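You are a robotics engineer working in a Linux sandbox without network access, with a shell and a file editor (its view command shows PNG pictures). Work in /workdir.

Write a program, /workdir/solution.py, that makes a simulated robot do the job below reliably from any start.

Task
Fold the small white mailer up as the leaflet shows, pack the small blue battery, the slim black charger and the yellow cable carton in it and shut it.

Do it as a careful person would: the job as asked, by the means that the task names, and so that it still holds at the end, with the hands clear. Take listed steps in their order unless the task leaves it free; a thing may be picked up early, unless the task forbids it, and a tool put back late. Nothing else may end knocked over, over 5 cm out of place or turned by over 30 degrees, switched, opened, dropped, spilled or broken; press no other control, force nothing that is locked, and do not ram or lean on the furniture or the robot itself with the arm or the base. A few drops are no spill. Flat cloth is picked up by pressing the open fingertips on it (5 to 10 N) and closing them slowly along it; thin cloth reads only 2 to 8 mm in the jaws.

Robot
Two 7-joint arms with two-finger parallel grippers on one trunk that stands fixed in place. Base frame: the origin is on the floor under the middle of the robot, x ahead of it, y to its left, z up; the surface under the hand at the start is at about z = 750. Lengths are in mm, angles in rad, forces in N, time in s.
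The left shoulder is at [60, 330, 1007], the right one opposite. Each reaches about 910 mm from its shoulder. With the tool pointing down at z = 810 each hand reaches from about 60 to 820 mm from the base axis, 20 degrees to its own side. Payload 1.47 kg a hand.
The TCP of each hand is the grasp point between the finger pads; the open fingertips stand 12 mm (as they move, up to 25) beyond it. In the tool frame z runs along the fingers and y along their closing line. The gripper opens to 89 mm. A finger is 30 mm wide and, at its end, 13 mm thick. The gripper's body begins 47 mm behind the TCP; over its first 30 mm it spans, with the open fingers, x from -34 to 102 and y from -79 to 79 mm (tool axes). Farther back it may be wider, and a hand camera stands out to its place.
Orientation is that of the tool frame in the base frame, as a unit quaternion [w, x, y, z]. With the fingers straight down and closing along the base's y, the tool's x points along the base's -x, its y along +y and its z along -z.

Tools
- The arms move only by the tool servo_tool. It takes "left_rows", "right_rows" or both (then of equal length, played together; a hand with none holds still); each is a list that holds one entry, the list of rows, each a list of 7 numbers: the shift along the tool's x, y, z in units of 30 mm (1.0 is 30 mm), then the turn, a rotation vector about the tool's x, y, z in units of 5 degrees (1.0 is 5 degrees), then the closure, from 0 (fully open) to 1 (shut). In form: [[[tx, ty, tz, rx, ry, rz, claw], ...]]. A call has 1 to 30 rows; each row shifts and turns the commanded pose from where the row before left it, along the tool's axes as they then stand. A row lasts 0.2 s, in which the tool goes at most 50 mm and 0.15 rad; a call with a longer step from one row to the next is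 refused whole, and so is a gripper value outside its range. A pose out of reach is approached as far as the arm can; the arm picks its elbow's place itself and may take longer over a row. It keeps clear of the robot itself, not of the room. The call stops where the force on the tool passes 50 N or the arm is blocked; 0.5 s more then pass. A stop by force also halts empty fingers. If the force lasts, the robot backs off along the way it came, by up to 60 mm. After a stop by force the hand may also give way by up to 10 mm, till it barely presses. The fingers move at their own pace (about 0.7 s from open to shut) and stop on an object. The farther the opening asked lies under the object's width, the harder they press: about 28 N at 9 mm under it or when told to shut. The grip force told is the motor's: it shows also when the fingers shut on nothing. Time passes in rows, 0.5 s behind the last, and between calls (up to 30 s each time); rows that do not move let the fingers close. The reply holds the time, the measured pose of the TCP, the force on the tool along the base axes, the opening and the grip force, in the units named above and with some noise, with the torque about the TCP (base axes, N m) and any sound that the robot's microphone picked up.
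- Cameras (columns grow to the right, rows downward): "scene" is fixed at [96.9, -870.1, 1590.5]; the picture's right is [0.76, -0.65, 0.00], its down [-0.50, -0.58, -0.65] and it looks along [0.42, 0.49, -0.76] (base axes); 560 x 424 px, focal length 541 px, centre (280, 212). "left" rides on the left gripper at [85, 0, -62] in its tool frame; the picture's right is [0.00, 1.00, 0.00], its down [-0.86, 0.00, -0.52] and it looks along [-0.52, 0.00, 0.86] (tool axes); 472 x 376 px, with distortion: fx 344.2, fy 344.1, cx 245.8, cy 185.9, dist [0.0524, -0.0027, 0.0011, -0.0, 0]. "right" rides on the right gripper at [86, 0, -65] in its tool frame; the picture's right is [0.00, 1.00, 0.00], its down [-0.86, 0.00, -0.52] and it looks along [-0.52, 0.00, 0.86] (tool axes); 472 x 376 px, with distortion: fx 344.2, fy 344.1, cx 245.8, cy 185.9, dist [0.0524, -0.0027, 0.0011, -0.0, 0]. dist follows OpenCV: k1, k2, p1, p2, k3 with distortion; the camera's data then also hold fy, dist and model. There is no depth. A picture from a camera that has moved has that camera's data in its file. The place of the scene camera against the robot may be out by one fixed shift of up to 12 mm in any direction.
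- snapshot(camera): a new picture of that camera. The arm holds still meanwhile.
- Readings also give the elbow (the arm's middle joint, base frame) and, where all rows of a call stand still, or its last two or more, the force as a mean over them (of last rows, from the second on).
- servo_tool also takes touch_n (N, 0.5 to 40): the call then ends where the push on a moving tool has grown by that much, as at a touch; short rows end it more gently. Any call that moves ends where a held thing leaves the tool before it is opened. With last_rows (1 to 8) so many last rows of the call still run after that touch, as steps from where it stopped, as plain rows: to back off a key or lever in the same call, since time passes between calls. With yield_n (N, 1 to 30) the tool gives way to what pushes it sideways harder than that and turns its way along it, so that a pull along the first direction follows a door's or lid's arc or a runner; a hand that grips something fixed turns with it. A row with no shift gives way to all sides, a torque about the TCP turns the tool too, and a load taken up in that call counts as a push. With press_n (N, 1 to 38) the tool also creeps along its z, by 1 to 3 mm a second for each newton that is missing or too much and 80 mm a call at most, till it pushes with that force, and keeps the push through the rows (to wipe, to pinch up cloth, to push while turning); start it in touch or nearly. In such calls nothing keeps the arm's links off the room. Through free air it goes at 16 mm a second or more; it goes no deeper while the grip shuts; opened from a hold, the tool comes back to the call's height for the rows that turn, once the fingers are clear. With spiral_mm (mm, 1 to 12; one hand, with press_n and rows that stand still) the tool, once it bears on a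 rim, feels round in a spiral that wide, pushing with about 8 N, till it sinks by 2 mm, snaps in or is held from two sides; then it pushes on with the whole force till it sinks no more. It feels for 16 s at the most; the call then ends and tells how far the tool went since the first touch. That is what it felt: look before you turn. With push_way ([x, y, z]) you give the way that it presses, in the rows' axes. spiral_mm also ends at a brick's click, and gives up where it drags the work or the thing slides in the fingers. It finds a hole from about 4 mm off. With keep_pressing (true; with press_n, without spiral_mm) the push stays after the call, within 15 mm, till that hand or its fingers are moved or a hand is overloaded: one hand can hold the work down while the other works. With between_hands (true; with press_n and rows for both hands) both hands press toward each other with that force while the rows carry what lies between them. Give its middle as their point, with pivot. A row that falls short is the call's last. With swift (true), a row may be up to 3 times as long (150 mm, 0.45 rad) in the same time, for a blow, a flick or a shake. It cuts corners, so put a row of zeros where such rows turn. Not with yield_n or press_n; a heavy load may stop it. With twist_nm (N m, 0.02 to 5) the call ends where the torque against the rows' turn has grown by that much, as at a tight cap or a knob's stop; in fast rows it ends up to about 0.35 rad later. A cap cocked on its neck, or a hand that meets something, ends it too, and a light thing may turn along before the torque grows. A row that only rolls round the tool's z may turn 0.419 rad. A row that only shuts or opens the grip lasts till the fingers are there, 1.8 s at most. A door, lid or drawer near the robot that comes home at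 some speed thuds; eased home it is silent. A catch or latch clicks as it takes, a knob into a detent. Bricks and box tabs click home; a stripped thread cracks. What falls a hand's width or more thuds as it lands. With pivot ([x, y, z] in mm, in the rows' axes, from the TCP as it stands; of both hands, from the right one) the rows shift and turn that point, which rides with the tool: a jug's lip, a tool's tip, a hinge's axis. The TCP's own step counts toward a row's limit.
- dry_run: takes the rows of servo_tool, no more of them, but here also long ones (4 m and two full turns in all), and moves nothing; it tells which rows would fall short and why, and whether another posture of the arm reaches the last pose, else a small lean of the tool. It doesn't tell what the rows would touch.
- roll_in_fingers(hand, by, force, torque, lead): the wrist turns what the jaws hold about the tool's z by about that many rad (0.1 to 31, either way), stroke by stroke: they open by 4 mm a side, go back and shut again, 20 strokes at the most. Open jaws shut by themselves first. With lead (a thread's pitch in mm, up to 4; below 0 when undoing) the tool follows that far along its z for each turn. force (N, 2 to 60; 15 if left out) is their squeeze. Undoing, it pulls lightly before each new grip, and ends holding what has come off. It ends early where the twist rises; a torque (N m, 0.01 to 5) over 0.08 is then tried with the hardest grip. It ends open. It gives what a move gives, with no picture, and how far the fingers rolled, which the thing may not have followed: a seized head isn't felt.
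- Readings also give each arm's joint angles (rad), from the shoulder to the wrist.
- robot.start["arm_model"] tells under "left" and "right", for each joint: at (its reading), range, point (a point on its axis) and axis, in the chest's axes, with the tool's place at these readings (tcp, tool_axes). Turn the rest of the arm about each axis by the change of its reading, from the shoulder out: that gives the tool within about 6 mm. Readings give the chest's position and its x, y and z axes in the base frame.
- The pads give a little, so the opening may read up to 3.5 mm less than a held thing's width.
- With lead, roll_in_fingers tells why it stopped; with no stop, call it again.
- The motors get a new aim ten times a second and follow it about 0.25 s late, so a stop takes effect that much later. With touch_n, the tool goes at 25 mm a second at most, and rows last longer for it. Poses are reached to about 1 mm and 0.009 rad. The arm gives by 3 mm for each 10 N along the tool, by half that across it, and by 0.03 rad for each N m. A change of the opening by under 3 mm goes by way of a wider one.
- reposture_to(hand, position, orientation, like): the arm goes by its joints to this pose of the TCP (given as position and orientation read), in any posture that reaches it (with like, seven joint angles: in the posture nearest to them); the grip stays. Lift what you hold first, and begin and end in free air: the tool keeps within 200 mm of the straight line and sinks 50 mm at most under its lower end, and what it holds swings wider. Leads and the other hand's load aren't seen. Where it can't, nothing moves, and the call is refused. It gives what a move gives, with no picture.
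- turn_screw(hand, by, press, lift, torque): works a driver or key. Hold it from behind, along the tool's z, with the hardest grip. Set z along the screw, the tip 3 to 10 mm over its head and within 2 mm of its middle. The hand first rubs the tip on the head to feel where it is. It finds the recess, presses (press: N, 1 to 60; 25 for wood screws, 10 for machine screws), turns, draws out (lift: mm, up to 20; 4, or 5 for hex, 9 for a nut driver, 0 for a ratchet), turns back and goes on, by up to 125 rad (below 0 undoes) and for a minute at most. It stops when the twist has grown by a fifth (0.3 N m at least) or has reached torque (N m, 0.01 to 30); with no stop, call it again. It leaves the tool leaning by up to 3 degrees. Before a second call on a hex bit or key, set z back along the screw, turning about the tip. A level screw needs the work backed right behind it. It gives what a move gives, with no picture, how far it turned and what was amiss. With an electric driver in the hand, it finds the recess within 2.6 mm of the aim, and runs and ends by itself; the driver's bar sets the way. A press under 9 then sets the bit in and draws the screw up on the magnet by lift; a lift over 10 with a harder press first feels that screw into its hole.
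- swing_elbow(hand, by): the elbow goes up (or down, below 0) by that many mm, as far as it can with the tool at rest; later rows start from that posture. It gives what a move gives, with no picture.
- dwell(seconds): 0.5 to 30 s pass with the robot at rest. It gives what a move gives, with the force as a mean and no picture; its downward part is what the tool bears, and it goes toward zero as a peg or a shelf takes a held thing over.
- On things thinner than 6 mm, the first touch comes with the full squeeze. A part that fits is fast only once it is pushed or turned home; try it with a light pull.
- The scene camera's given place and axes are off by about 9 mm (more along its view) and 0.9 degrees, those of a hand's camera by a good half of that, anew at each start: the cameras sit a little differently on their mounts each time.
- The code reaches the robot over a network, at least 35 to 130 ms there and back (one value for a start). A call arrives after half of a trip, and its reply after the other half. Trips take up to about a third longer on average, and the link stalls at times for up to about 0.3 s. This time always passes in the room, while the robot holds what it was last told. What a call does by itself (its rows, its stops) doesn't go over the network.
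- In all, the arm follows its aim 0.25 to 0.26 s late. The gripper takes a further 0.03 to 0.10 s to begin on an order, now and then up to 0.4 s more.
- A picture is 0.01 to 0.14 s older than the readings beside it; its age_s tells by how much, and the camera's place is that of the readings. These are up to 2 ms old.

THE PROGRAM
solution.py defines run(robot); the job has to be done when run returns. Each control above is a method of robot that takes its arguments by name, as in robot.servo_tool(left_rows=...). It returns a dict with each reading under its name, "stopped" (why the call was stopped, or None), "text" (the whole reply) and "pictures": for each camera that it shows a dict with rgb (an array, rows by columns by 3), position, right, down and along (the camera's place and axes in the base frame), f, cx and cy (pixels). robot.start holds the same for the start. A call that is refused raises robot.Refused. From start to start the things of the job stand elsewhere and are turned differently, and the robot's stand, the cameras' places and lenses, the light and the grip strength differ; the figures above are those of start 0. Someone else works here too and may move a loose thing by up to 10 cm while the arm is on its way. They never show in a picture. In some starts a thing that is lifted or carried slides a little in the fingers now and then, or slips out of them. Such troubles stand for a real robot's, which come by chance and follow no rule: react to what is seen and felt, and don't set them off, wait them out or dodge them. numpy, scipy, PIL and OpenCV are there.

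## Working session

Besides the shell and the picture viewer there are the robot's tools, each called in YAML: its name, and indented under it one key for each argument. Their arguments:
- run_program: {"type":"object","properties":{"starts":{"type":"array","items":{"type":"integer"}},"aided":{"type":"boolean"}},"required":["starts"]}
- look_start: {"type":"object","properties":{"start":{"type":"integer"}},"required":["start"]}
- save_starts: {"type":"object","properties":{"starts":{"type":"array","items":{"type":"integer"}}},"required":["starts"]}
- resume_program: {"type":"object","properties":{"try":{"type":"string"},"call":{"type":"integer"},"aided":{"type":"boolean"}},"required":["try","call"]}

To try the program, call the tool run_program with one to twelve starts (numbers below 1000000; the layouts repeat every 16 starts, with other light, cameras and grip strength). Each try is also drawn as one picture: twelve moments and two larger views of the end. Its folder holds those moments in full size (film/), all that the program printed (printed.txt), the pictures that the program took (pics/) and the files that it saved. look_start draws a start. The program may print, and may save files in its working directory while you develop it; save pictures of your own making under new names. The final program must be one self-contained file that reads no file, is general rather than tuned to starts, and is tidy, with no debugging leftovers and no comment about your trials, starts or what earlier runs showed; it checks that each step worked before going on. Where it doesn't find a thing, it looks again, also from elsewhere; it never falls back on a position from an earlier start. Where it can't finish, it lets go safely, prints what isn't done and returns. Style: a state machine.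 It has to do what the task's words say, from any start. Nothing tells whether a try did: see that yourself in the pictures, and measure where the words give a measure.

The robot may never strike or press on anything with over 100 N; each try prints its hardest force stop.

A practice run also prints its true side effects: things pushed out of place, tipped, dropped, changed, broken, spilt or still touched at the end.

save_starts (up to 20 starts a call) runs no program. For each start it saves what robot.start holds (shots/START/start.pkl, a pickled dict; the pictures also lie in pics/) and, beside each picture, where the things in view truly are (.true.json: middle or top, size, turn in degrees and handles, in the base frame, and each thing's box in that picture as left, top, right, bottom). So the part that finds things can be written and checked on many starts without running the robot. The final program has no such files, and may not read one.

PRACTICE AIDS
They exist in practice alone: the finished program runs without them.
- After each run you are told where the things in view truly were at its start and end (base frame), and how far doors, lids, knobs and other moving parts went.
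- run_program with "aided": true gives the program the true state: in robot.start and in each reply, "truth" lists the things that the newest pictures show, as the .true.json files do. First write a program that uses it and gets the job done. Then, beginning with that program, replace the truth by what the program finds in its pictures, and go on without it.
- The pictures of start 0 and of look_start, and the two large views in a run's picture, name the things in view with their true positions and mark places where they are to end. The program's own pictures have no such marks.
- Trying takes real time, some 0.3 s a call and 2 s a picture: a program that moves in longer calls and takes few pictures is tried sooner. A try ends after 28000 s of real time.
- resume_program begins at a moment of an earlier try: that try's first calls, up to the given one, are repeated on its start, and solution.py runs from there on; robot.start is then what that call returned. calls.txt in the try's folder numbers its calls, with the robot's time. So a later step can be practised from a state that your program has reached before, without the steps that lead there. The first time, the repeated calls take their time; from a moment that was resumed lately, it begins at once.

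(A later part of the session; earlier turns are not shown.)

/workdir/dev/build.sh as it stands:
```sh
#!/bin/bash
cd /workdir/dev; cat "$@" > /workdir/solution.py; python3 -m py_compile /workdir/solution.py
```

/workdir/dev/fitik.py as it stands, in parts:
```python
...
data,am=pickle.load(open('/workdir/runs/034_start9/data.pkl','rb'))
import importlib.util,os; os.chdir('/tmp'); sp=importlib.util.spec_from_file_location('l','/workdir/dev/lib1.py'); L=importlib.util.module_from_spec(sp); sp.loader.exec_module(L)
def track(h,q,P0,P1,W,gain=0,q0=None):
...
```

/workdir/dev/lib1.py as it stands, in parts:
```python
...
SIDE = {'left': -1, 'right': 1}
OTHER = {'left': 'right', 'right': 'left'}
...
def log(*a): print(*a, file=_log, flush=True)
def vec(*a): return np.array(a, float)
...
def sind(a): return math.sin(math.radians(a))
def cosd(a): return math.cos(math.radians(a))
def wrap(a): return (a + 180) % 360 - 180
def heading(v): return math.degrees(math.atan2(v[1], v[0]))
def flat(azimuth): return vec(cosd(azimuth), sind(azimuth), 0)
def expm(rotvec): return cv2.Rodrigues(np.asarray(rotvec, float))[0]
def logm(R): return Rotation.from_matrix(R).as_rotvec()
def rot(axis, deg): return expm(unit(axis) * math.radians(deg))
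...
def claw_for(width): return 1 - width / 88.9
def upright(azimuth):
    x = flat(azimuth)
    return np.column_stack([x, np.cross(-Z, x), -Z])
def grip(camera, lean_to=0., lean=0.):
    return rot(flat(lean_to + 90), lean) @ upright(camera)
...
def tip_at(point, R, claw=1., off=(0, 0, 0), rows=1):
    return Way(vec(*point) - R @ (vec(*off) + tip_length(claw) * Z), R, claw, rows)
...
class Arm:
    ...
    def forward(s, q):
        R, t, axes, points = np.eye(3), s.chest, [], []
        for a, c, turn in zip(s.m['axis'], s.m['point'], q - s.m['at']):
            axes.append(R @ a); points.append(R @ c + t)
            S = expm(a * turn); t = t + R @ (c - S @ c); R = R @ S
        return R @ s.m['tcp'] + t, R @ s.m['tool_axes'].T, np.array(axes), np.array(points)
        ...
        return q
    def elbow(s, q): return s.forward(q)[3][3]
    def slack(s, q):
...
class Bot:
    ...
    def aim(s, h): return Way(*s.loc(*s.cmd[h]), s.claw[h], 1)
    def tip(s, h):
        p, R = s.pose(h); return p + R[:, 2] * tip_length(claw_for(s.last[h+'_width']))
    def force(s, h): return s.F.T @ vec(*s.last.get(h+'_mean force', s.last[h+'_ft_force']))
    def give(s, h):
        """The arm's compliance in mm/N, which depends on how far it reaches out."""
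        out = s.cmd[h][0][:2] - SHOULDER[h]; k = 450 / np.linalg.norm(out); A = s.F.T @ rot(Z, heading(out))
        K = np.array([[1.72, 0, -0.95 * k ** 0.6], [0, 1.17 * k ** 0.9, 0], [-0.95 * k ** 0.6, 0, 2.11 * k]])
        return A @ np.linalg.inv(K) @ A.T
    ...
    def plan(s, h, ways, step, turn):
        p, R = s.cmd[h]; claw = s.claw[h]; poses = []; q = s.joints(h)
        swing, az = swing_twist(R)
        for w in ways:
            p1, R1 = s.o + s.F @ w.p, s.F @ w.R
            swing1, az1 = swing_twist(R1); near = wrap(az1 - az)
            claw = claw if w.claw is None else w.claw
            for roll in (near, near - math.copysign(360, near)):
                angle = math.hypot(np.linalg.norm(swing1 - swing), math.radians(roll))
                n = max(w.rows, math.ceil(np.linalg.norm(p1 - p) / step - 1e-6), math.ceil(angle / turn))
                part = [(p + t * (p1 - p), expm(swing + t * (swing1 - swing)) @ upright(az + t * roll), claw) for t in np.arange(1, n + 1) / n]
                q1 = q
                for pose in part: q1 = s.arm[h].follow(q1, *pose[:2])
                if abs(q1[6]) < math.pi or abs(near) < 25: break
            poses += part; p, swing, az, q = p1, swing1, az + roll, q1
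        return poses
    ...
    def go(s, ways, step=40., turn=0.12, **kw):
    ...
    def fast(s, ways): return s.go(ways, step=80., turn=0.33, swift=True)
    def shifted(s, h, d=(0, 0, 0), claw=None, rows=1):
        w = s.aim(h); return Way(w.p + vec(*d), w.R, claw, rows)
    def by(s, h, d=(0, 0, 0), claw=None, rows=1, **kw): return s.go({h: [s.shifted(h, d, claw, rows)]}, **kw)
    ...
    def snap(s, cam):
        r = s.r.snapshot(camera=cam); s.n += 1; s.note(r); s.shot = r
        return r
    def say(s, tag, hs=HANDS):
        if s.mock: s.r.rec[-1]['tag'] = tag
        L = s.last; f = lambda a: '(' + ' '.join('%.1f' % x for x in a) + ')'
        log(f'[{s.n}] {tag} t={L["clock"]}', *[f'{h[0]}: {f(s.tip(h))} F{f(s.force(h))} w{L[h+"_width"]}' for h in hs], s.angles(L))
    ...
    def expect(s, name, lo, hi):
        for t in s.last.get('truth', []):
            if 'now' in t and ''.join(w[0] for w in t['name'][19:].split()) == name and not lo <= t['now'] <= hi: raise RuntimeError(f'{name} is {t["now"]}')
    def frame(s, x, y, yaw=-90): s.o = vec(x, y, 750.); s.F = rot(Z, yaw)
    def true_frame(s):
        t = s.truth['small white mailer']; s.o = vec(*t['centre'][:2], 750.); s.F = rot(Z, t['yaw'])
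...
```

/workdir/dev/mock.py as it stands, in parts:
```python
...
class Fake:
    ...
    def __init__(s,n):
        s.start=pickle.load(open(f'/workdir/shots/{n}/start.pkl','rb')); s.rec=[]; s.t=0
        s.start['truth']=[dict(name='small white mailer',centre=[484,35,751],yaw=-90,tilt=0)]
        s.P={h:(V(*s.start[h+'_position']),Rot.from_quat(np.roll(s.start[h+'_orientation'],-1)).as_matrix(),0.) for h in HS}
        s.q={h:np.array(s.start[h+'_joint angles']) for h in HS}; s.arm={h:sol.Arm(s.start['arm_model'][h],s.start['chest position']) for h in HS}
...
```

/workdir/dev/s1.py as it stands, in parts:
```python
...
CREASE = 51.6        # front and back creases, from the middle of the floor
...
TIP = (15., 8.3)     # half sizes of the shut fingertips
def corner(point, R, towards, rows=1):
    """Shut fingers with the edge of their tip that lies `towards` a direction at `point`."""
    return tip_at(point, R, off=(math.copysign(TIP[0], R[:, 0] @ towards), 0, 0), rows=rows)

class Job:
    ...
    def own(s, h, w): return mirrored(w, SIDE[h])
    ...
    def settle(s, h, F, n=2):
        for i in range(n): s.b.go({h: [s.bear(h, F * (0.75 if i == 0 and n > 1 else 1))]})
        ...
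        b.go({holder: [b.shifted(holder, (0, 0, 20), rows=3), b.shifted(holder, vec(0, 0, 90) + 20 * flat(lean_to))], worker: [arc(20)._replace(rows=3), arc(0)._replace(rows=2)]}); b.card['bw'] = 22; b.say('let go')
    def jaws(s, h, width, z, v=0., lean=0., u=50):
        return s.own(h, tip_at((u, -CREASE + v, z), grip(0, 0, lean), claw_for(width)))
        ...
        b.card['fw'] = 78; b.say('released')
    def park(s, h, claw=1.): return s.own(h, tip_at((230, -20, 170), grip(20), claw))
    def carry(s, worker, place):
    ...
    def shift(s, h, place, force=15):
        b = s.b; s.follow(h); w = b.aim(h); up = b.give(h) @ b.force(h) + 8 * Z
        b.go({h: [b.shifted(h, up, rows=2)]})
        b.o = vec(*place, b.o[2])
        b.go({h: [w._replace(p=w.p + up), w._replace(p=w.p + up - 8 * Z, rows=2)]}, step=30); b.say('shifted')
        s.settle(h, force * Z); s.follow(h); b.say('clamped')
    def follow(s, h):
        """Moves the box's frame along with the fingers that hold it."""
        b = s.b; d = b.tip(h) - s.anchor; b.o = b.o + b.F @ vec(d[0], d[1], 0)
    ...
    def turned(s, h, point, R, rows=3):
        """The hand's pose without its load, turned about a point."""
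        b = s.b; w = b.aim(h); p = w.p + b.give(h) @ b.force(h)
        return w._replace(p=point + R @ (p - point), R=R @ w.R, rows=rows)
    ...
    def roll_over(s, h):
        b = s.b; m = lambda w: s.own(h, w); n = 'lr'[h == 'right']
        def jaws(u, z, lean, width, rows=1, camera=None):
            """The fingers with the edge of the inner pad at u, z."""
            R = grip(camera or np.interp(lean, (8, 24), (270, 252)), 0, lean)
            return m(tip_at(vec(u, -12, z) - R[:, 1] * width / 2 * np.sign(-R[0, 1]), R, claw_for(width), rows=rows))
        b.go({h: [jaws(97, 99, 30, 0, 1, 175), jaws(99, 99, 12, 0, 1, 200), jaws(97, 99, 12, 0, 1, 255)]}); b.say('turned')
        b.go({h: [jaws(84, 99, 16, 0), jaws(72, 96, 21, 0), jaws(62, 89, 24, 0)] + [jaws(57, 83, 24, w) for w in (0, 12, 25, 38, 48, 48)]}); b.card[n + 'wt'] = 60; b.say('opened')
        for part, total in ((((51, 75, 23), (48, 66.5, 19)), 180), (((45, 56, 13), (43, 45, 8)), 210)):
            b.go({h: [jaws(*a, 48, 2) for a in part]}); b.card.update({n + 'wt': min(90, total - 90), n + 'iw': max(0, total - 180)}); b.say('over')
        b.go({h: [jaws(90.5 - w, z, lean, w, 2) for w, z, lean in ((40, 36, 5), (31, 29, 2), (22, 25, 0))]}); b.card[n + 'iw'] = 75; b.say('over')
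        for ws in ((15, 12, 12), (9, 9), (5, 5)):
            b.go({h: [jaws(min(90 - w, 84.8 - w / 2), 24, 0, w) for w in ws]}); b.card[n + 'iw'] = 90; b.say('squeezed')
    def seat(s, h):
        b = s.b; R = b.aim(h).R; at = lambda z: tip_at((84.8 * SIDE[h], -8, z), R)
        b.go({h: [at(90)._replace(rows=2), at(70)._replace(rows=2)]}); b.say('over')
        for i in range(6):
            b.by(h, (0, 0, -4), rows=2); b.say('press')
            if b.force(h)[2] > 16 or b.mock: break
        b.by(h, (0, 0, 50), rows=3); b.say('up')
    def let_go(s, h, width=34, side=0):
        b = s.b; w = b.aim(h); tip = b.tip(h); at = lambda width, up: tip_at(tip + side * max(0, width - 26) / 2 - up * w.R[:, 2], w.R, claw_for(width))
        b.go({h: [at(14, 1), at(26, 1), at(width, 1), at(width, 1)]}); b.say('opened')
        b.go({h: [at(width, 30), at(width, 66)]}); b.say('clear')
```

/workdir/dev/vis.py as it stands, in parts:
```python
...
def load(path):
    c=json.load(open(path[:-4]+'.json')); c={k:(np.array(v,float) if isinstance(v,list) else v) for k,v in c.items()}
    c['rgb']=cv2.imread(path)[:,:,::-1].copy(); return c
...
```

```bash
cd /workdir; cp dev/s1.py dev/s1_flow6.py; python3 - <<'E'
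s=open('dev/s1.py').read()
a=s.index("    def jaws(s, h, width, z, v=0., lean=0., u=50):"); e=s.index("    def park(s")
s=s[:a]+'''    def jaws(s, h, width, up=0., v=0., out=0., tilt=0., z=30.):
        """Fingers astride the front wall, leaning outwards by `out` and forwards by `tilt`."""
        T = rot(X, tilt); R = T @ grip(180, 0, out)
        return s.own(h, tip_at(vec(0, -CREASE, 0) + T @ vec(40, v, z) + up * Z, R, claw_for(width)))
    def clamp(s, h, force=14, **stance):
        b = s.b; s.stance = stance; at = lambda *a: s.jaws(h, *a, **stance)
        b.go({h: [at(38, 60, -4), at(38, 0, -4)] + [at(w, 0, v) for w, v in ((26, -4), (16, -3), (8, -1), (0, 0), (0, 0), (0, 0))]})
        b.card['fw'] = 90 - stance.get('tilt', 0); b.say('pinched'); s.anchor = b.tip(h) * (1, 1, 0)
        if force:
            b.by(h, -force * b.give(h) @ Z, rows=4); s.follow(h); b.say('clamped')
    def unclamp(s, h):
        b = s.b; at = lambda *a: s.jaws(h, *a, **s.stance); s.follow(h); up = b.tip(h)[2] - s.stance.get('z', 30) + 1
        b.go({h: [at(0, up)._replace(rows=2)] + [at(w, up, v) for w, v in ((10, -1), (22, -3), (38, -4), (38, -4))] + [at(38, 70, -4)]}); b.say('released')
'''+s[e:]
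s=s.replace("""        for ws in ((15, 12, 12), (9, 9), (5, 5)):
            b.go({h: [jaws(min(90 - w, 84.8 - w / 2), 24, 0, w) for w in ws]}); b.card[n + 'iw'] = 90; b.say('squeezed')
""","""        b.go({h: [jaws(min(90 - w, 84.8 - w / 2), 24, 0, w) for w in (15, 10, 0, 0, 0)]}); b.card[n + 'iw'] = 90; b.say('squeezed')
""")
s=s.replace("if b.force(h)[2] > 16 or b.mock: break","if b.force(h)[2] > 11 or b.mock: break")
s+='''    def pick(s, h, name, height):
        b = s.b; t = b.truth[name]; width = t['size'][0]; at = b.F.T @ (vec(*t['centre'][:2], 750) - b.o)
        camera = 260 - 0 + wrap(2 * (t['yaw'] + 90 - heading(b.F[:, 0]) - (260 if h == 'right' else 280))) / 2 + (0 if h == 'right' else 20)
        R = grip(camera, camera, 10); way = lambda z, w, claw=None: tip_at(at + z * Z, R, claw_for(w))._replace(claw=claw or claw_for(w))
        w = b.aim(h)
        b.go({h: [w._replace(p=vec(*w.p[:2], 200)), way(130, width + 26), way(40, width + 26)]}, step=50, turn=0.14)
        b.go({h: [way(height, width + 26)._replace(rows=2), way(height, width, 1.)._replace(rows=3), way(height, width, 1.)]}); b.say('gripped')
        b.go({h: [way(130, width, 1.)]}); b.say('lifted')
        return width
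    def put(s, h, width, u, z):
        b = s.b; R = grip(270, 270, 10); way = lambda z, w, claw=None: tip_at((u, 3, z), R, claw_for(w))._replace(claw=claw or claw_for(w))
        b.go({h: [way(130, width, 1.)]}, step=50, turn=0.14); b.say('over')
        b.go({h: [way(75, width, 1.), way(z + 10, width, 1.), way(z, width, 1.)._replace(rows=2)]}); b.say('down')
        b.go({h: [way(z, width + 6)._replace(rows=4), way(z + 25, width + 6)._replace(rows=2), way(100, width + 6)]}); b.say('put')
    def spread(s, h):
        b = s.b; R = grip(270, 270, 10); way = lambda z, w, rows=1: tip_at((-2, 3, z), R, claw_for(w), rows=rows)
        b.go({h: [way(100, 0), way(40, 0), way(12, 0, 2)] + [way(12, w) for w in (12, 24, 36, 46, 52, 52)] + [way(12, 44), way(110, 44)]}); b.say('spread')
    def wing(s, h):
        b = s.b; m = lambda w: s.own(h, w); name = 'lr'[h == 'right'] + 'lw'; R = grip(170, -10, 69)
        def at(a, out=0., clear=0.):
            along = flat(-a); normal = flat(90 - a)
            half = TIP[0] * abs(R[:, 0] @ normal) + TIP[1] * abs(R[:, 1] @ normal)
            return m(tip_at(vec(77.3 + out, np.interp(a, (0, 70, 110, 150, 174), (56, 50, 54, 62, 68)), 100) + 36 * along + (1.4 + half + clear) * normal, R))
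        b.go({h: [m(tip_at((170, -20, 125), R)), at(0, 50, 28)]}, step=50, turn=0.14)
        b.go({h: [at(0, 0, 26)]}); b.say('behind')
        for a0, a1 in ((0, 48), (60, 96), (108, 152), (158, 174)):
            b.go({h: [at(a) for a in np.linspace(a0, a1, 5)]}); b.card[name] = a1; b.say(f'wing {a1}')
        b.go({h: [at(a) for a in (155, 135, 115, 95, 85)] + [at(85, 48)]}); b.card[name] = 88; b.say('rest')
    def lean_on(s, h, force=22):
        b = s.b; R = grip(175, -5, 82); at = lambda u, z, rows=1: s.own(h, corner((u, 0, z), R, -Z, rows))
        b.go({h: [at(120, 90), at(85.5, 76), at(85.5, 66, 2)]}); b.say('on top')
        s.settle(h, force * Z); b.say('leaning')
    def lid_point(s, lid, flap, along, hinge=55.):
        """A point on the middle plane of the lid (along < 0) or the flap, from their crease."""
        way = lambda a: vec(0, -sind(a), cosd(a))
        return vec(0, hinge, 64) + 99.6 * way(lid) + along * way(lid + flap * (along > 0))
    def flap(s, h):
        b = s.b; m = lambda w: s.own(h, w)
        def at(lid, flap, width=0., u=44):
            return m(tip_at(s.lid_point(lid, flap, 34) + u * X, rot(X, lid + flap) @ grip(180, 0, 90), claw_for(width)))
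        b.go({h: [at(0, 0, 60, 130)._replace(p=at(0, 0, 60, 130).p + 20 * Z), at(0, 0, 60, 100)]}, step=50, turn=0.14)
        b.go({h: [at(0, 0, 60)] + [at(0, 0, w) for w in (40, 20, 0, 0, 0)]}); b.say('pinched')
        for f0, f1 in ((7, 49), (56, 92)):
            b.go({h: [at(0, f) for f in np.linspace(f0, f1, 7)]}); b.card['tf'] = f1; b.say(f'flap {f1}')
        for l0, l1 in ((4, 16), (20, 32), (38, 68)):
            b.go({h: [at(l, np.interp(l, (0, 45), (92, 47))) for l in np.linspace(l0, l1, 4 + 2 * (l1 > 50))]}); b.card.update(l=l1, tf=np.interp(l1, (0, 45), (92, 47))); b.say(f'lid {l1}')
        b.go({h: [at(l, 47) for l in (60, 52, 44, 38)] + [at(38, 47, w) for w in (12, 24, 24)] + [at(38, 47, 24, 110)]}); b.card.update(l=35); b.say('let go')
    def shut(s, h):
        b = s.b; u = 15 * SIDE[OTHER[h]]
        def vee(lid, flap, r=35., back=28., lift=0., rows=2):
            front = s.lid_point(lid, flap, r) + rot(X, lid + flap) @ (1.4 * Y); rear = s.lid_point(lid, flap, -back) + rot(X, lid) @ (1.4 * Y)
            d = rear - front; lean = max(0., heading(d[1:])); R = rot(X, lean) @ grip(90 + 90 * SIDE[h]); width = np.linalg.norm(d)
            return tip_at(front + rot(X, lean) @ Y * width / 2 + u * X + lift * Z, R, claw_for(width), rows=rows)
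        b.go({h: [vee(25, 45, lift=60)._replace(p=vee(25, 45, lift=60).p + 130 * SIDE[h] * X), vee(25, 45, lift=20)]}, step=50, turn=0.14); b.say('above')
        for part in (((35, 55), (42, 70)), ((47, 85), (51, 98)), ((55, 108),), ((60, 110, 32),), ((65, 108, 27),)):
            b.go({h: [vee(*a) for a in part]}); b.card.update(l=part[-1][0], tf=part[-1][1]); b.say(f'vee {part[-1]}')
        def rear(lid, lean, width, back=28., rows=2):
            R = rot(X, lean) @ grip(90 + 90 * SIDE[h]); point = s.lid_point(lid, 0, -back) + rot(X, lid) @ (1.4 * Y)
            return tip_at(point - rot(X, lean) @ Y * width / 2 + u * X, R, claw_for(width), rows=rows)
        b.go({h: [rear(67, 18, 40), rear(69, 0, 44), rear(70, -15, 44)]}); b.card.update(l=70, tf=100); b.say('upright')
        b.go({h: [rear(70, -22, w, rows=1) for w in (30, 15, 0, 0)]}); b.say('shut fingers')
        for lid in (76, 82, 87, 91, 94, 97):
            b.go({h: [rear(lid, min(0, lid - 90), 0, 22)]}); b.card.update(l=min(90, lid), tf=90); b.say(f'lid {lid}')
            if b.force(h)[2] > 12: break
        b.by(h, (0, 0, 60), rows=4); b.say('up')
'''
open('dev/s1.py','w').write(s)
m=open('dev/mock.py').read()
m=m.replace("tilt=0)]\n","tilt=0)]+[dict(name=n,centre=c,yaw=y,size=z) for n,c,y,z in (('small blue battery',[651,280,759],-34,[55,71,19]),('slim black charger',[575,-246,758],107,[36,56,16]),('yellow cable carton',[587,-321,758],-111,[40,75,16]))]\n")
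open('dev/mock.py','w').write(m)
E
cat > dev/r1.py <<'E'
def run(robot):
    j = Job(robot); b = j.b; R_, L_ = 'right', 'left'
    try:
        b.frame(391, 42); b.card.update(fw=86, bw=88, **{n + k: 90 for n in 'lr' for k in ('ow', 'wt', 'iw', 'fe', 'be')})
        if b.mock: b.fast({R_: [tip_at((79, -11, 26), grip(270), claw_for(23))], L_: [j.own(L_, tip_at((49, -55, 15), rot(X, 4) @ grip(0, 0, 7)))]})
        else: b.true_frame()
        b.say('start')
        for name, c, y, z in (('small blue battery',[651,280,759],-34,[55,71,19]),('slim black charger',[575,-246,758],107,[36,56,16]),('yellow cable carton',[587,-321,758],-111,[40,75,16])):
            b.truth.setdefault(name, dict(name=name, centre=c, yaw=y, size=z))
        b.go({R_: [tip_at((84.8 - max(0, w - 10) / 2, -12, 24), grip(270), claw_for(w)) for w in (15, 10, 0, 0, 0)]}); b.say('squeezed')
        if b.last['right_width'] > 12 and not b.mock: raise RuntimeError('not squeezed')
        j.let_go(R_, 30, -X); j.seat(R_)
        b.go({L_: [b.shifted(L_, b.give(L_) @ b.force(L_), 1., 2), b.shifted(L_, b.give(L_) @ b.force(L_), 0.6, 3), b.shifted(L_, (0, 0, 90), 0.6)]})
        b.go({L_: [j.own(L_, tip_at((200, -20, 200), grip(0)))]}); b.fast({L_: [j.own(L_, tip_at((200, 60, 200), grip(250)))]})
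        if not b.mock: b.true_frame()
        b.say('folded'); b.expect('rwt', 80, 100); b.expect('lwt', 80, 100)
        j.put(R_, j.pick(R_, 'slim black charger', 5), -39, 8.5)
        j.put(R_, j.pick(R_, 'yellow cable carton', 5), 37, 8.5); j.spread(R_)
        b.go({R_: [tip_at((200, -40, 150), grip(200))]}, turn=0.14)
        j.put(L_, j.pick(L_, 'small blue battery', 10), -2, 22.5); b.snap(L_)
        log([(t['name'], b.F.T @ (vec(*t['centre']) - b.o), t['yaw']) for t in b.truth.values() if 'mailer' not in t['name']])
        b.go({L_: [j.own(L_, tip_at((200, -40, 150), grip(200)))]}, turn=0.14)
        if not b.mock: b.true_frame()
        j.clamp(R_, tilt=5); j.shift(R_, (391, -50)); j.wing(L_); j.unclamp(R_)
        b.go({R_: [tip_at((170, -60, 130), grip(175, 0, 30))], L_: [j.own(L_, tip_at((150, -60, 130), grip(180, 0, 20)))]}, turn=0.14)
        j.clamp(L_, tilt=5); j.shift(L_, (391, 20)); j.wing(R_); j.lean_on(R_); j.unclamp(L_)
        b.go({L_: [j.own(L_, tip_at((150, -50, 170), grip(180, 0, 30)))]})
        j.flap(L_); j.shut(L_)
        b.by(R_, (30, 0, 50), rows=4); b.say('end'); b.snap(L_); b.say('end')
    except (RuntimeError, AssertionError) as e: log('ABORT', e)
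E
dev/build.sh lib1.py s1.py r1.py; time python3 dev/mock.py 2>&1 | cut -c1-200; grep -c swing /tmp/mock/log.txt
```

```text
1 start t4 hh2 rj7=-155 REACH2   l:tf/cam-10 r:row/back1 r:row/pad1 r:rwt/back1 r:rwt/pad1 l:tf/arm1
2 squeezed t5 hh24 rj7=-155    r:row/back-5 r:row/pad-5 r:rwt/back-5 r:riw/back-5 r:riw/pad-5 r:rwt/pad-3
3 opened t7 hh24 rj7=-155    r:riw/back2 r:riw/pad2 r:row/back2 r:row/pad2 r:rwt/back2 r:rwt/pad2
4 clear t8 hh24 rj7=-149   
5 over t9 hh30 rj7=-147    r:riw/pad4 r:row/pad4 r:rwt/pad4
6 press t10 hh30 rj7=-148    r:riw/pad0 r:row/pad0 r:rwt/pad0
7 up t11 hh31 rj7=-144   
8  t13 hh29   
9  t15 hh43   
10 folded t18    
11  t21  rj7=-165   
12 gripped t23  rj7=-155    r:table/pad2
13 lifted t24  rj7=-167   
14 over t26 hh47 rj7=-161  LIM{'r1'}  r:tf/body-18 r:tf/heel-8 r:tf/link-8 r:rlw/pad-6 r:l/pad-5 r:l/back-3
15 down t28   LIM{'r1'} 
16 put t30   LIM{'r1'}  r:liw/heel-8 r:lwt/heel-8 r:low/heel-4 r:liw/link1 r:lwt/link1 r:lfe/heel1
17  t34 hh31 rj7=-141  LIM{'r1'}  r:tf/link-7 r:tf/pad-5 r:tf/heel-4 r:tf/back-4 r:l/pad-2
18 gripped t35     r:table/pad2
19 lifted t37    
20 over t39  rj7=-149    r:rlw/pad-5 r:tf/body-4 r:rlw/back-3 r:tf/knuckle3
21 down t41  rj7=-151   
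22 put t43  rj7=-151    r:riw/heel-8 r:rwt/heel-8 r:row/heel-4 r:riw/link1 r:rwt/link1 r:rfe/heel1
23 spread t47  rj7=-148   
24  t49    
25  t51    
26 gripped t53    
27 lifted t54    
28 over t56 hh39    l:tf/body-22 l:tf/link-8 l:tf/heel-8 l:tf/back-6 l:l/back-6 l:tf/pad-6
29 down t58 hh38   
30 put t60 hh38   
31  t62 hh56   
32  t65    
33 pinched t68 hh43    r:fw/back1 r:fw/pad1
34 clamped t69    
35  t70    
36 shifted t72    
37  t73    
38 clamped t74    
39  t75    
40  t79  lj7=-152   
41 behind t80  lj7=-150   
42 wing 48 t82  lj7=-154    l:llw/pad-1 l:llw/back0
43 wing 96 t83 hh52 lj7=-155    l:llw/pad-2 l:llw/back0
44 wing 152 t85 hh24 lj7=-155    l:llw/pad-4 l:llw/back-2
45 wing 174 t86 hh19 lj7=-153    l:llw/back-8 l:l/back-8 l:llw/pad-6 l:l/pad-6 l:llw/heel-2 l:l/heel-2
46 rest t88 hh23 lj7=-155    l:llw/back-2 l:llw/pad-2 l:l/back4
47 released t91     r:fw/back2 r:fw/pad2 r:fw/heel4 r:fw/link4
48  t93  lj7=-149  LIM{'r1'} 
49 pinched t96     l:fw/back2 l:fw/pad2
50 clamped t97    
51  t98    
52 shifted t100    
53  t101    
54 clamped t102    
55  t104  rj7=-152  LIM{'r3', 'r1'} 
56 behind t105  rj7=-151  LIM{'r3', 'r1'} 
57 wing 48 t107  rj7=-154  LIM{'r3', 'r1'}  r:rlw/pad-1 r:rlw/back0
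58 wing 96 t108 hh52 rj7=-155  LIM{'r3', 'r1'}  r:rlw/pad-2 r:rlw/back0
59 wing 152 t110 hh24 rj7=-155  LIM{'r3', 'r1'}  r:rlw/pad-3 r:rlw/back-2
60 wing 174 t111 hh19 rj7=-154  LIM{'r1'}  r:rlw/back-8 r:l/back-8 r:rlw/pad-6 r:l/pad-6 r:rlw/heel-2 r:l/heel-2
61 rest t113 hh23 rj7=-155  LIM{'r3', 'r1'}  r:rlw/back-2 r:rlw/pad-2 r:l/back4
62 on top t115 hh42 rj7=-169  LIM{'r3', 'r1'}  r:rwt/pad0 r:row/pad0 r:rlw/pad1 r:riw/pad2
63  t116 hh43 rj7=-169  LIM{'r3', 'r1'}  r:rwt/pad0 r:row/pad0 r:riw/pad2 r:rlw/pad2
64 leaning t117 hh43 rj7=-169  LIM{'r3', 'r1'}  r:rwt/pad0 r:row/pad0 r:riw/pad2 r:rlw/pad2
65 released t119 hh44    l:fw/back2 l:fw/pad2 l:fw/heel3 l:fw/link4
66  t121    
67  t123  lj7=-153    r:rwt/pad0 r:row/pad0 r:riw/pad2 r:rlw/pad2
68 pinched t125  lj7=-152    l:tf/pad-5 l:tf/back-5 r:rwt/pad0 r:row/pad0 r:riw/pad2 r:rlw/pad2
69 flap 49 t129  lj7=-204    l:tf/pad-5 l:tf/back-5 r:rwt/pad0 r:row/pad0 r:riw/pad2 r:rlw/pad2
70 flap 92 t131  lj7=-251    l:tf/pad-3 l:tf/back-3 r:rwt/pad0 r:row/pad0 l:llw/heel1 l:llw/back2
71 lid 16 t132  lj7=-253    l:tf/pad-4 l:tf/back-4 r:rwt/pad0 r:rlw/pad0 r:row/pad0 r:riw/pad2
72 lid 32 t134  lj7=-257    l:tf/pad-5 l:tf/back-5 r:rwt/pad0 r:row/pad0 r:rlw/pad1 r:riw/pad2
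73 lid 68 t136  lj7=-292    l:tf/back-6 l:tf/pad-6 r:rwt/pad0 r:row/pad0 r:rlw/pad1 r:riw/pad2
74 let go t139  lj7=-287    l:tf/back-8 l:tf/pad-6 r:rwt/pad0 r:row/pad0 r:rlw/pad1 r:l/pad2
75 above t144  lj7=-240 REACH3   r:rwt/pad0 r:row/pad0 r:rlw/pad1 r:riw/pad2
76 vee (42, 70) t146 hh34    l:tf/pad-2 r:rwt/pad0 r:row/pad0 r:rlw/pad1 r:riw/pad2 l:l/pad4
77 vee (51, 98) t147 hh26    l:tf/pad-2 l:l/pad-2 r:rwt/pad0 r:row/pad0 r:rlw/pad1 l:l/back2
78 vee (55, 108) t148 hh30    l:l/pad-2 l:tf/pad-1 r:rwt/pad0 r:row/pad0 l:l/back2 r:rlw/pad2
79 vee (60, 110, 32) t149 hh38    l:l/pad-2 l:tf/pad-2 r:rwt/pad0 r:row/pad0 l:l/back2 r:rlw/pad2
80 vee (65, 108, 27) t150 hh41    l:l/pad-2 l:tf/pad-1 r:rwt/pad0 r:row/pad0 l:l/back2 r:l/pad2
81 upright t152 hh17    l:l/pad-2 r:rwt/pad0 r:row/pad0 r:l/pad2 r:rlw/pad2 r:riw/pad2
82 shut fingers t154 hh19    l:l/pad-3 l:tf/pad-1 l:l/back5 l:tf/back5
83 lid 76 t155 hh17    l:l/pad-3 r:rwt/pad0 r:row/pad0 r:riw/pad2 r:rlw/pad3 r:l/pad3
84 lid 82 t156 hh16    l:l/pad-3 r:rwt/pad0 r:row/pad0 r:riw/pad2 r:l/pad4 r:rlw/pad4
85 lid 87 t157 hh19    l:l/pad-3 r:rwt/pad0 r:row/pad0 r:riw/pad2 l:l/back5
86 lid 91 t158 hh23    l:l/pad-4 r:rwt/pad0 r:row/pad0 r:riw/pad2 l:l/back3
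87 lid 94 t159 hh26    l:l/pad-5 l:l/back-1
88 lid 97 t160 hh28    l:l/pad-6 l:l/back-5
89 up t161 hh16    l:l/pad2
90 end t163 hh30 rj7=-167  LIM{'r3', 'r1'} 
3
real	0m44.356s
user	0m43.284s
sys	0m0.201s
```

```bash
cd /workdir; python3 - <<'E'
s=open('dev/s1.py').read()
a=s.index("    def pick(s, h, name, height):"); e=s.index("    def wing(s, h):")
s=s[:a]+'''    def pick(s, h, name, height):
        b = s.b; t = b.truth[name]; width = t['size'][0]; at = b.F.T @ (vec(*t['centre'][:2], 750) - b.o)
        usual = 270 - 45 * SIDE[h]; camera = usual + wrap(2 * (t['yaw'] + 90 - heading(b.F[:, 0]) - usual)) / 2
        R = grip(camera, camera, 10); way = lambda z, w, claw=None: tip_at(at + z * Z, R, claw_for(w))._replace(claw=claw or claw_for(w))
        s.lane = [tip_at((u * SIDE[h], v, 110), grip(270 - 20 * SIDE[h], 270, 10))._replace(claw=None) for u, v in ((150, -30), (215, -10), (215, 110))]
        b.go({h: s.lane + [way(110, width + 26), way(40, width + 26)]}, step=50, turn=0.14)
        b.go({h: [way(height, width + 26)._replace(rows=2), way(height, width, 1.)._replace(rows=3), way(height, width, 1.)]}); b.say('gripped')
        b.go({h: [way(110, width, 1.)]}); b.say('lifted')
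        return width
    def put(s, h, width, u, z, push=0.):
        b = s.b; R = grip(270, 270, 10); way = lambda z, w, claw=None, u=u: tip_at((u, 3, z), R, claw_for(w))._replace(claw=claw or claw_for(w))
        b.go({h: s.lane[::-1] + [way(105, width, 1.)]}, step=50, turn=0.14); b.say('over')
        b.go({h: [way(70, width, 1.), way(z + 10, width, 1.), way(z, width, 1.)._replace(rows=2)]}); b.say('down')
        ways = [way(z, width + 8)._replace(rows=4), way(28, width + 8)._replace(rows=2)]
        if push:
            inner = u - push * (width / 2 + 17); last = push * (73 - width - TIP[1])
            ways += [way(28, 0, u=inner)._replace(rows=3), way(12, 0, u=inner)._replace(rows=2), way(12, 0, u=last)._replace(rows=5), way(14, 0, u=last - 6 * push)]
        b.go({h: ways + [ways[-1]._replace(p=ways[-1].p - 80 * R[:, 2] , rows=2)]}); b.say('put')
'''+s[e:]
s=s.replace("rot(X, lid + flap) @ grip(180, 0, 90)","rot(X, lid + flap) @ grip(0, 0, 90)")
s=s.replace("b.go({h: [at(0, 0, 60, 130)._replace(p=at(0, 0, 60, 130).p + 20 * Z), at(0, 0, 60, 100)]}, step=50, turn=0.14)","b.go({h: [m(tip_at((190, 0, 200), grip(90, 0, 45))), at(0, 0, 60, 150), at(0, 0, 60, 100)]}, step=50, turn=0.14)")
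open('dev/s1.py','w').write(s)
s=open('dev/r1.py').read()
s=s.replace("5), -39, 8.5)","5), -24, 8.5, -1)").replace("5), 37, 8.5); j.spread(R_)","5), 22, 8.5, 1)")
open('dev/r1.py','w').write(s)
E
dev/build.sh lib1.py s1.py r1.py; time python3 dev/mock.py 11 '[66,69,73,76,79,81,84,87]' -20 20 2>&1 | cut -c1-170; grep -c swing /tmp/mock/log.txt; python3 -c "
import pickle,numpy as np
m=pickle.load(open('/workdir/shots/0/start.pkl','rb'))['arm_model']
for h in m: print(h,np.degrees(m[h]['range']).round().tolist(), np.round(m[h]['axis'][0],2), np.round(m[h]['point']).tolist())"
```

```text
11  t20    
12  t24  rj7=-196   
13 gripped t26  rj7=-198    r:table/pad2
14 lifted t27  rj7=-196   
15 over t30  rj7=-181   
16 down t32    
17 put t36     r:liw/heel1 r:lwt/heel1 r:base/pad3
18  t40  rj7=-160   
19 gripped t42  rj7=-161    r:table/pad2
20 lifted t43  rj7=-159   
21 over t46  rj7=-151   
22 down t48    
23 put t52     r:riw/heel1 r:rwt/heel1 r:base/pad3
24  t54    
25  t59  lj7=-148   
26 gripped t61    
27 lifted t62    
28 over t66 hh38 lj7=-148   
29 down t67 hh43   
30 put t69 hh34   
31  t72 hh53   
32 pinched t75 hh43    r:fw/back1 r:fw/pad1
33 clamped t76    
34  t77    
35 shifted t79    
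36  t80    
37 clamped t81    
38  t84  lj7=-152   
39 behind t85  lj7=-150   
40 wing 48 t87  lj7=-154    l:llw/pad-1 l:llw/back0
41 wing 96 t88 hh52 lj7=-155    l:llw/pad-2 l:llw/back0
42 wing 152 t90 hh24 lj7=-155    l:llw/pad-4 l:llw/back-2
43 wing 174 t91 hh19 lj7=-153    l:llw/back-8 l:l/back-8 l:llw/pad-6 l:l/pad-6 l:llw/heel-2 l:l/heel-2
44 rest t93 hh23 lj7=-155    l:llw/back-2 l:llw/pad-2 l:l/back4
45 released t96     r:fw/back2 r:fw/pad2 r:fw/heel4 r:fw/link4
46  t98  lj7=-149   
47 pinched t101     l:fw/back2 l:fw/pad2
48 clamped t102    
49  t103    
50 shifted t105    
51  t106    
52 clamped t107    
53  t110  rj7=-152   
54 behind t111  rj7=-151   
55 wing 48 t113  rj7=-154    r:rlw/pad-1 r:rlw/back0
56 wing 96 t114 hh52 rj7=-155    r:rlw/pad-2 r:rlw/back0
57 wing 152 t116 hh24 rj7=-155    r:rlw/pad-3 r:rlw/back-2
58 wing 174 t118 hh19 rj7=-154    r:rlw/back-8 r:l/back-8 r:rlw/pad-6 r:l/pad-6 r:rlw/heel-2 r:l/heel-2
59 rest t120 hh23 rj7=-155    r:rlw/back-2 r:rlw/pad-2 r:l/back4
60 on top t121 hh42 rj7=-168    r:rwt/pad0 r:row/pad0 r:rlw/pad1 r:riw/pad2
61  t122 hh43 rj7=-168    r:rwt/pad0 r:row/pad0 r:riw/pad2 r:rlw/pad2
62 leaning t123 hh43 rj7=-168    r:rwt/pad0 r:row/pad0 r:riw/pad2 r:rlw/pad2
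63 released t126 hh44    l:fw/back2 l:fw/pad2 l:fw/heel3 l:fw/link4
64  t127    
Traceback (most recent call last):
  File "/workdir/dev/mock.py", line 73, in <module>
    if len(sys.argv)>2: pics(f,eval(sys.argv[2]),*map(float,sys.argv[3:]))
                        ~~~~^^^^^^^^^^^^^^^^^^^^^^^^^^^^^^^^^^^^^^^^^^^^^^
  File "/workdir/dev/mock.py", line 66, in pics
    c=f.rec[k-1]; P=c['seq'][-1][0]; nx=f.rec[min(k,len(f.rec)-1)]
      ~~~~~^^^^^
IndexError: list index out of range
3
left [[-175.0, 175.0], [-116.0, 118.0], [-175.0, 175.0], [-3.0, 181.0], [-175.0, 175.0], [-95.0, 178.0], [-175.0, 175.0]] [ 0.  0. -1.] [[60.0, 330.0, 0.0], [60.0, 330.0, 0.0], [43.0, 339.0, 292.0], [88.0, 312.0, 296.0], [386.0, 138.0, 232.0], [386.0, 138.0, 232.0], [452.0, 100.0, 135.0]]
right [[-175.0, 175.0], [-116.0, 118.0], [-175.0, 175.0], [-3.0, 181.0], [-175.0, 175.0], [-95.0, 178.0], [-175.0, 175.0]] [0. 0. 1.] [[60.0, -330.0, 0.0], [60.0, -330.0, 0.0], [32.0, -483.0, 248.0], [74.0, -458.0, 268.0], [355.0, -257.0, 330.0], [355.0, -257.0, 330.0], [413.0, -208.0, 233.0]]
real	0m31.028s
user	0m30.688s
sys	0m0.180s
```

View /workdir/pics/a.png

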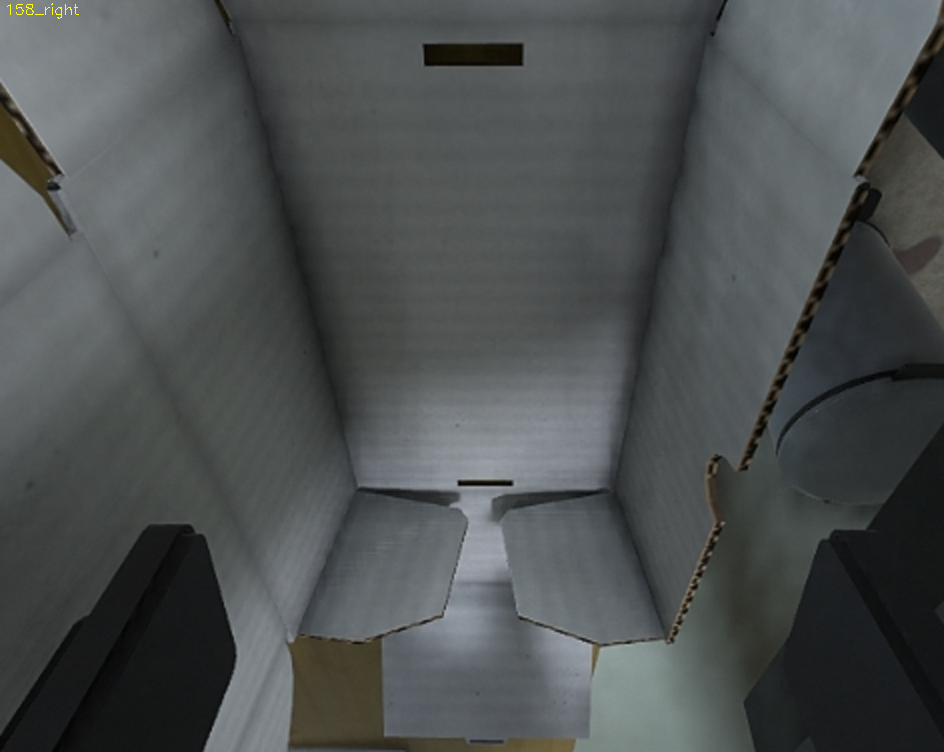

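```bash
cd /workdir; tail -3 /tmp/mock/log.txt; grep swing /tmp/mock/log.txt; python3 - <<'E'
s=open('dev/lib1.py').read()
s=s.replace("""    def elbow(s, q): return""","""    def raised(s, q):
        \"\"\"The same tool pose with the elbow at the top of its circle.\"\"\"
        p, R, _, points = s.forward(q)
        for _ in range(25):
            at, S, axes, points = s.forward(q)
            free = np.linalg.svd(np.r_[np.cross(axes, at - points).T / 300, axes.T])[2][-1]
            rise = np.cross(axes[:3], points[3] - points[:3])[:, 2] @ free[:3]
            if abs(rise) < 1.5: break
            q = s.follow(q + free * np.clip(rise / 100, -0.15, 0.15), p, R)
        return q
    def elbow(s, q): return""")
s=s.replace("""                angle = math.hypot(np.linalg.norm(swing1 - swing), math.radians(roll))
                n = max(w.rows, math.ceil(np.linalg.norm(p1 - p) / step - 1e-6), math.ceil(angle / turn))
                part = [(p + t * (p1 - p), expm(swing + t * (swing1 - swing)) @ upright(az + t * roll), claw) for t in np.arange(1, n + 1) / n]
                q1 = q
                for pose in part: q1 = s.arm[h].follow(q1, *pose[:2])
                if abs(q1[6]) < math.pi or abs(near) < 25: break
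""","""                turned = lambda t: expm(swing + t * (swing1 - swing)) @ upright(az + t * roll)
                angle = 8 * max(np.linalg.norm(logm(turned(t).T @ turned(t + 1 / 8))) for t in (0, 3 / 8, 7 / 8))
                n = max(w.rows, math.ceil(np.linalg.norm(p1 - p) / step - 1e-6), math.ceil(angle / turn))
                part = [(p + t * (p1 - p), turned(t), claw) for t in np.arange(1, n + 1) / n]
                q1 = q
                for pose in part: q1 = s.arm[h].follow(q1, *pose[:2])
                if abs(near) < 25 or abs(s.arm[h].raised(q1)[6]) < math.pi: break
""")
open('dev/lib1.py','w').write(s)
E
dev/build.sh lib1.py s1.py r1.py; time python3 dev/mock.py 11 '[67,70,74,77,80,82,85,88]' -20 20 2>&1 | cut -c1-170 | sed -n '1,18p;54,200p'; grep -c swing /tmp/mock/log.txt
```

```text
[67] released t=125.7 l: (-40.0 -58.2 99.5) F(0.0 0.0 0.0) w38.000305000000004 r: (83.4 0.2 80.9) F(0.0 0.0 0.0) w0.0 
   ODD 68 [''] 
ABORT ('row too long', [-0.0, -0.0, 1.66667, 0.0, 0.0, 0.0, 0.32508])
   swing right [  20. -358. 1301.]
   swing left [  44.  334. 1304.]
   swing right [ -56. -325. 1281.]
11  t20    
12  t28    
13  t32  rj7=164   
14 gripped t33  rj7=155    r:table/pad2
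15 lifted t35  rj7=164   
16  t41  rj7=157   
17 over t46    
18 down t48    
19 put t52     r:liw/heel1 r:lwt/heel1 r:base/pad3
20  t56  rj7=-159   
21 gripped t57  rj7=-161    r:table/pad2
22 lifted t58  rj7=-159   
23 over t62  rj7=-151   
24 down t63    
25 put t68     r:riw/heel1 r:rwt/heel1 r:base/pad3
26  t70    
27  t75  lj7=-148   
28 gripped t77    
64 leaning t139 hh43 rj7=-168    r:rwt/pad0 r:row/pad0 r:riw/pad2 r:rlw/pad2
65 released t141 hh44    l:fw/back2 l:fw/pad2 l:fw/heel3 l:fw/link4
66  t143    
Traceback (most recent call last):
  File "/workdir/dev/mock.py", line 73, in <module>
    if len(sys.argv)>2: pics(f,eval(sys.argv[2]),*map(float,sys.argv[3:]))
                        ~~~~^^^^^^^^^^^^^^^^^^^^^^^^^^^^^^^^^^^^^^^^^^^^^^
  File "/workdir/dev/mock.py", line 66, in pics
    c=f.rec[k-1]; P=c['seq'][-1][0]; nx=f.rec[min(k,len(f.rec)-1)]
      ~~~~~^^^^^
IndexError: list index out of range
3
real	0m24.643s
user	0m24.743s
sys	0m0.065s
```

View /workdir/pics/a.png

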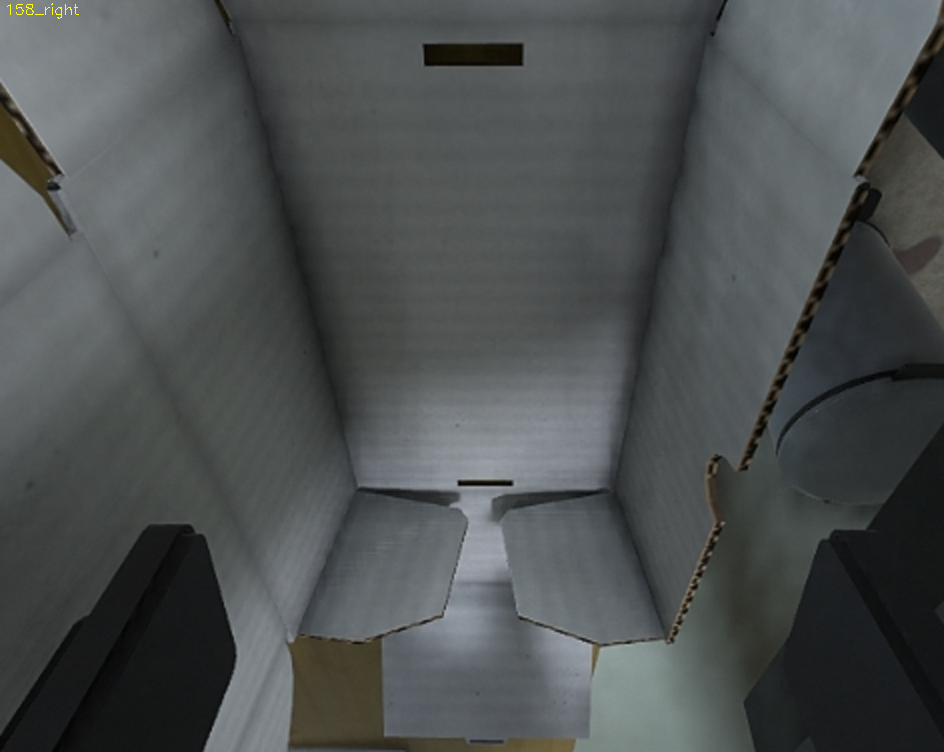

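```bash
cd /workdir; sed -i 's/step=50/step=48/g' dev/s1.py; dev/build.sh lib1.py s1.py r1.py; time python3 dev/mock.py 66 '[69,71,74,78,80,82,85,88]' -20 20 2>&1 | cut -c1-170; grep -c swing /tmp/mock/log.txt
```

```text
66  t143    
67  t149     r:rwt/pad0 r:row/pad0 r:riw/pad2 r:rlw/pad2
68 pinched t151     l:tf/pad-5 l:tf/back-5 r:rwt/pad0 r:row/pad0 r:riw/pad2 r:rlw/pad2
69 flap 49 t154     l:tf/pad-5 l:tf/back-5 r:rwt/pad0 r:row/pad0 r:riw/pad2 r:rlw/pad2
70 flap 92 t156     l:tf/pad-3 l:tf/back-3 r:rwt/pad0 r:row/pad0 l:llw/heel1 l:llw/back2
71 lid 16 t158     l:tf/pad-4 l:tf/back-4 r:rwt/pad0 r:rlw/pad0 r:row/pad0 r:riw/pad2
72 lid 32 t159     l:tf/pad-5 l:tf/back-5 r:rwt/pad0 r:row/pad0 r:rlw/pad1 r:riw/pad2
73 lid 68 t161     l:tf/back-6 l:tf/pad-6 r:rwt/pad0 r:row/pad0 r:rlw/pad1 r:riw/pad2
74 let go t164     l:tf/back-8 l:tf/pad-6 r:rwt/pad0 r:row/pad0 r:rlw/pad1 r:l/pad2
75 above t168     r:rwt/pad0 r:row/pad0 r:rlw/pad1 r:riw/pad2
76 vee (42, 70) t170 hh34    l:tf/pad-2 r:rwt/pad0 r:row/pad0 r:rlw/pad1 r:riw/pad2 l:l/pad4
77 vee (51, 98) t171 hh26    l:tf/pad-2 l:l/pad-2 r:rwt/pad0 r:row/pad0 r:rlw/pad1 l:l/back2
78 vee (55, 108) t172 hh30    l:l/pad-2 l:tf/pad-1 r:rwt/pad0 r:row/pad0 l:l/back2 r:rlw/pad2
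79 vee (60, 110, 32) t173 hh38    l:l/pad-2 l:tf/pad-2 r:rwt/pad0 r:row/pad0 l:l/back2 r:rlw/pad2
80 vee (65, 108, 27) t174 hh41    l:l/pad-2 l:tf/pad-1 r:rwt/pad0 r:row/pad0 l:l/back2 r:l/pad2
81 upright t176 hh17    l:l/pad-2 r:rwt/pad0 r:row/pad0 r:l/pad2 r:rlw/pad2 r:riw/pad2
82 shut fingers t178 hh19    l:l/pad-3 l:tf/pad-1 l:l/back5 l:tf/back5
83 lid 76 t179 hh17    l:l/pad-3 r:rwt/pad0 r:row/pad0 r:riw/pad2 r:rlw/pad3 r:l/pad3
84 lid 82 t180 hh16    l:l/pad-3 r:rwt/pad0 r:row/pad0 r:riw/pad2 r:l/pad4 r:rlw/pad4
85 lid 87 t181 hh19    l:l/pad-3 r:rwt/pad0 r:row/pad0 r:riw/pad2 l:l/back5
86 lid 91 t182 hh23    l:l/pad-4 r:rwt/pad0 r:row/pad0 r:riw/pad2 l:l/back3
87 lid 94 t183 hh26    l:l/pad-5 l:l/back-1
88 lid 97 t184 hh28    l:l/pad-6 l:l/back-5
89 up t186 hh16    l:l/pad2
90 end t187 hh30 rj7=-167   
3
real	0m25.801s
user	0m25.453s
sys	0m0.514s
```

View /workdir/pics/a.png

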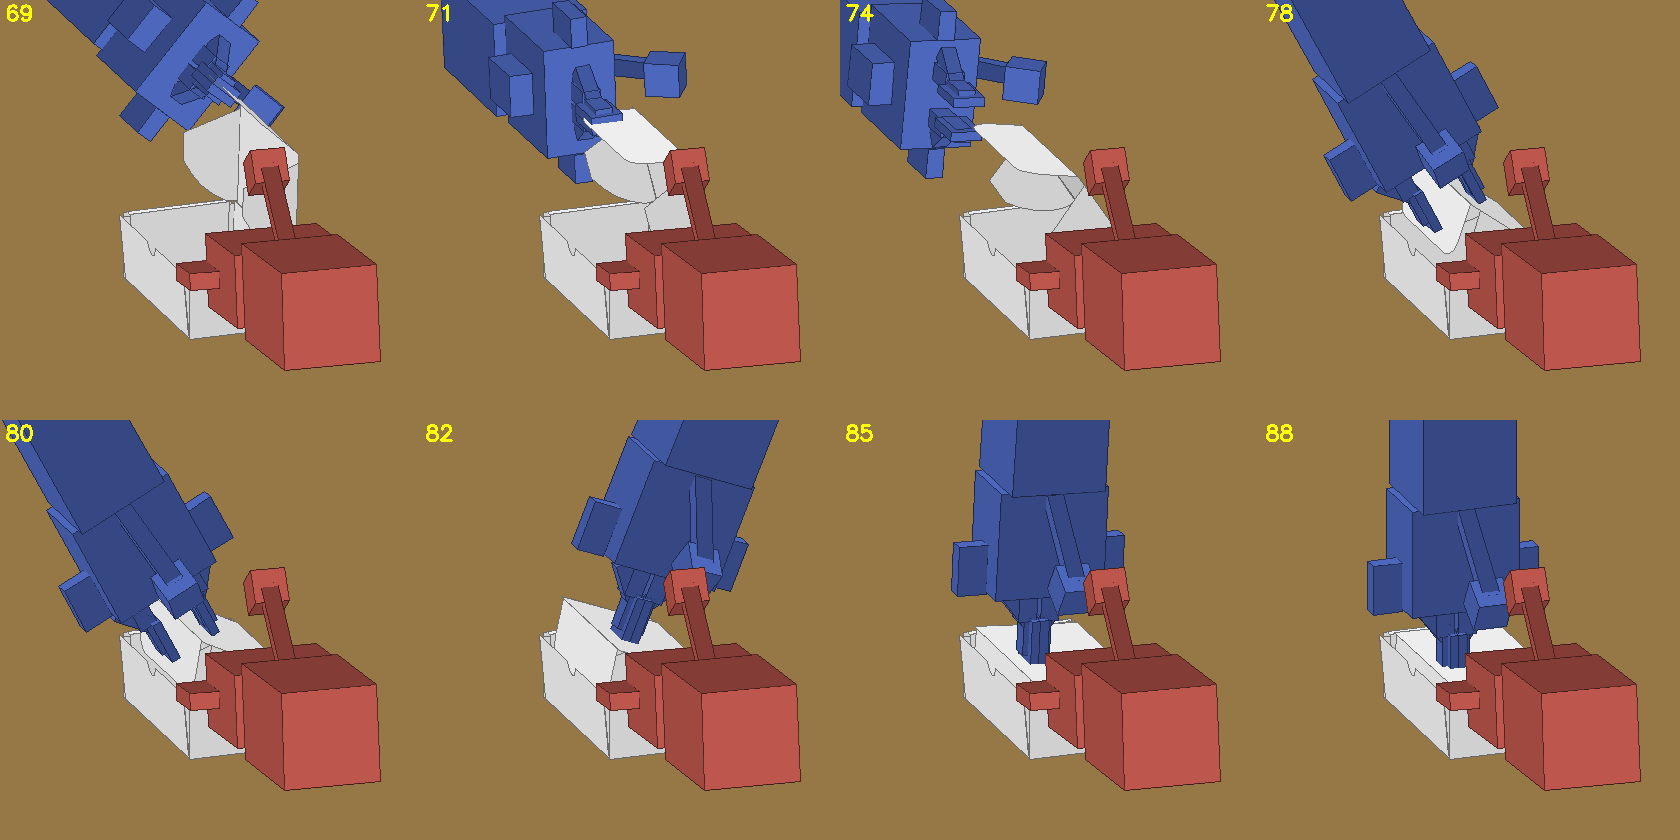

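```bash
cd /workdir; sed -i 's/u = 15 \* SIDE\[OTHER\[h\]\]/u = 0/' dev/s1.py; dev/build.sh lib1.py s1.py r1.py
```

```text
(no output)
```

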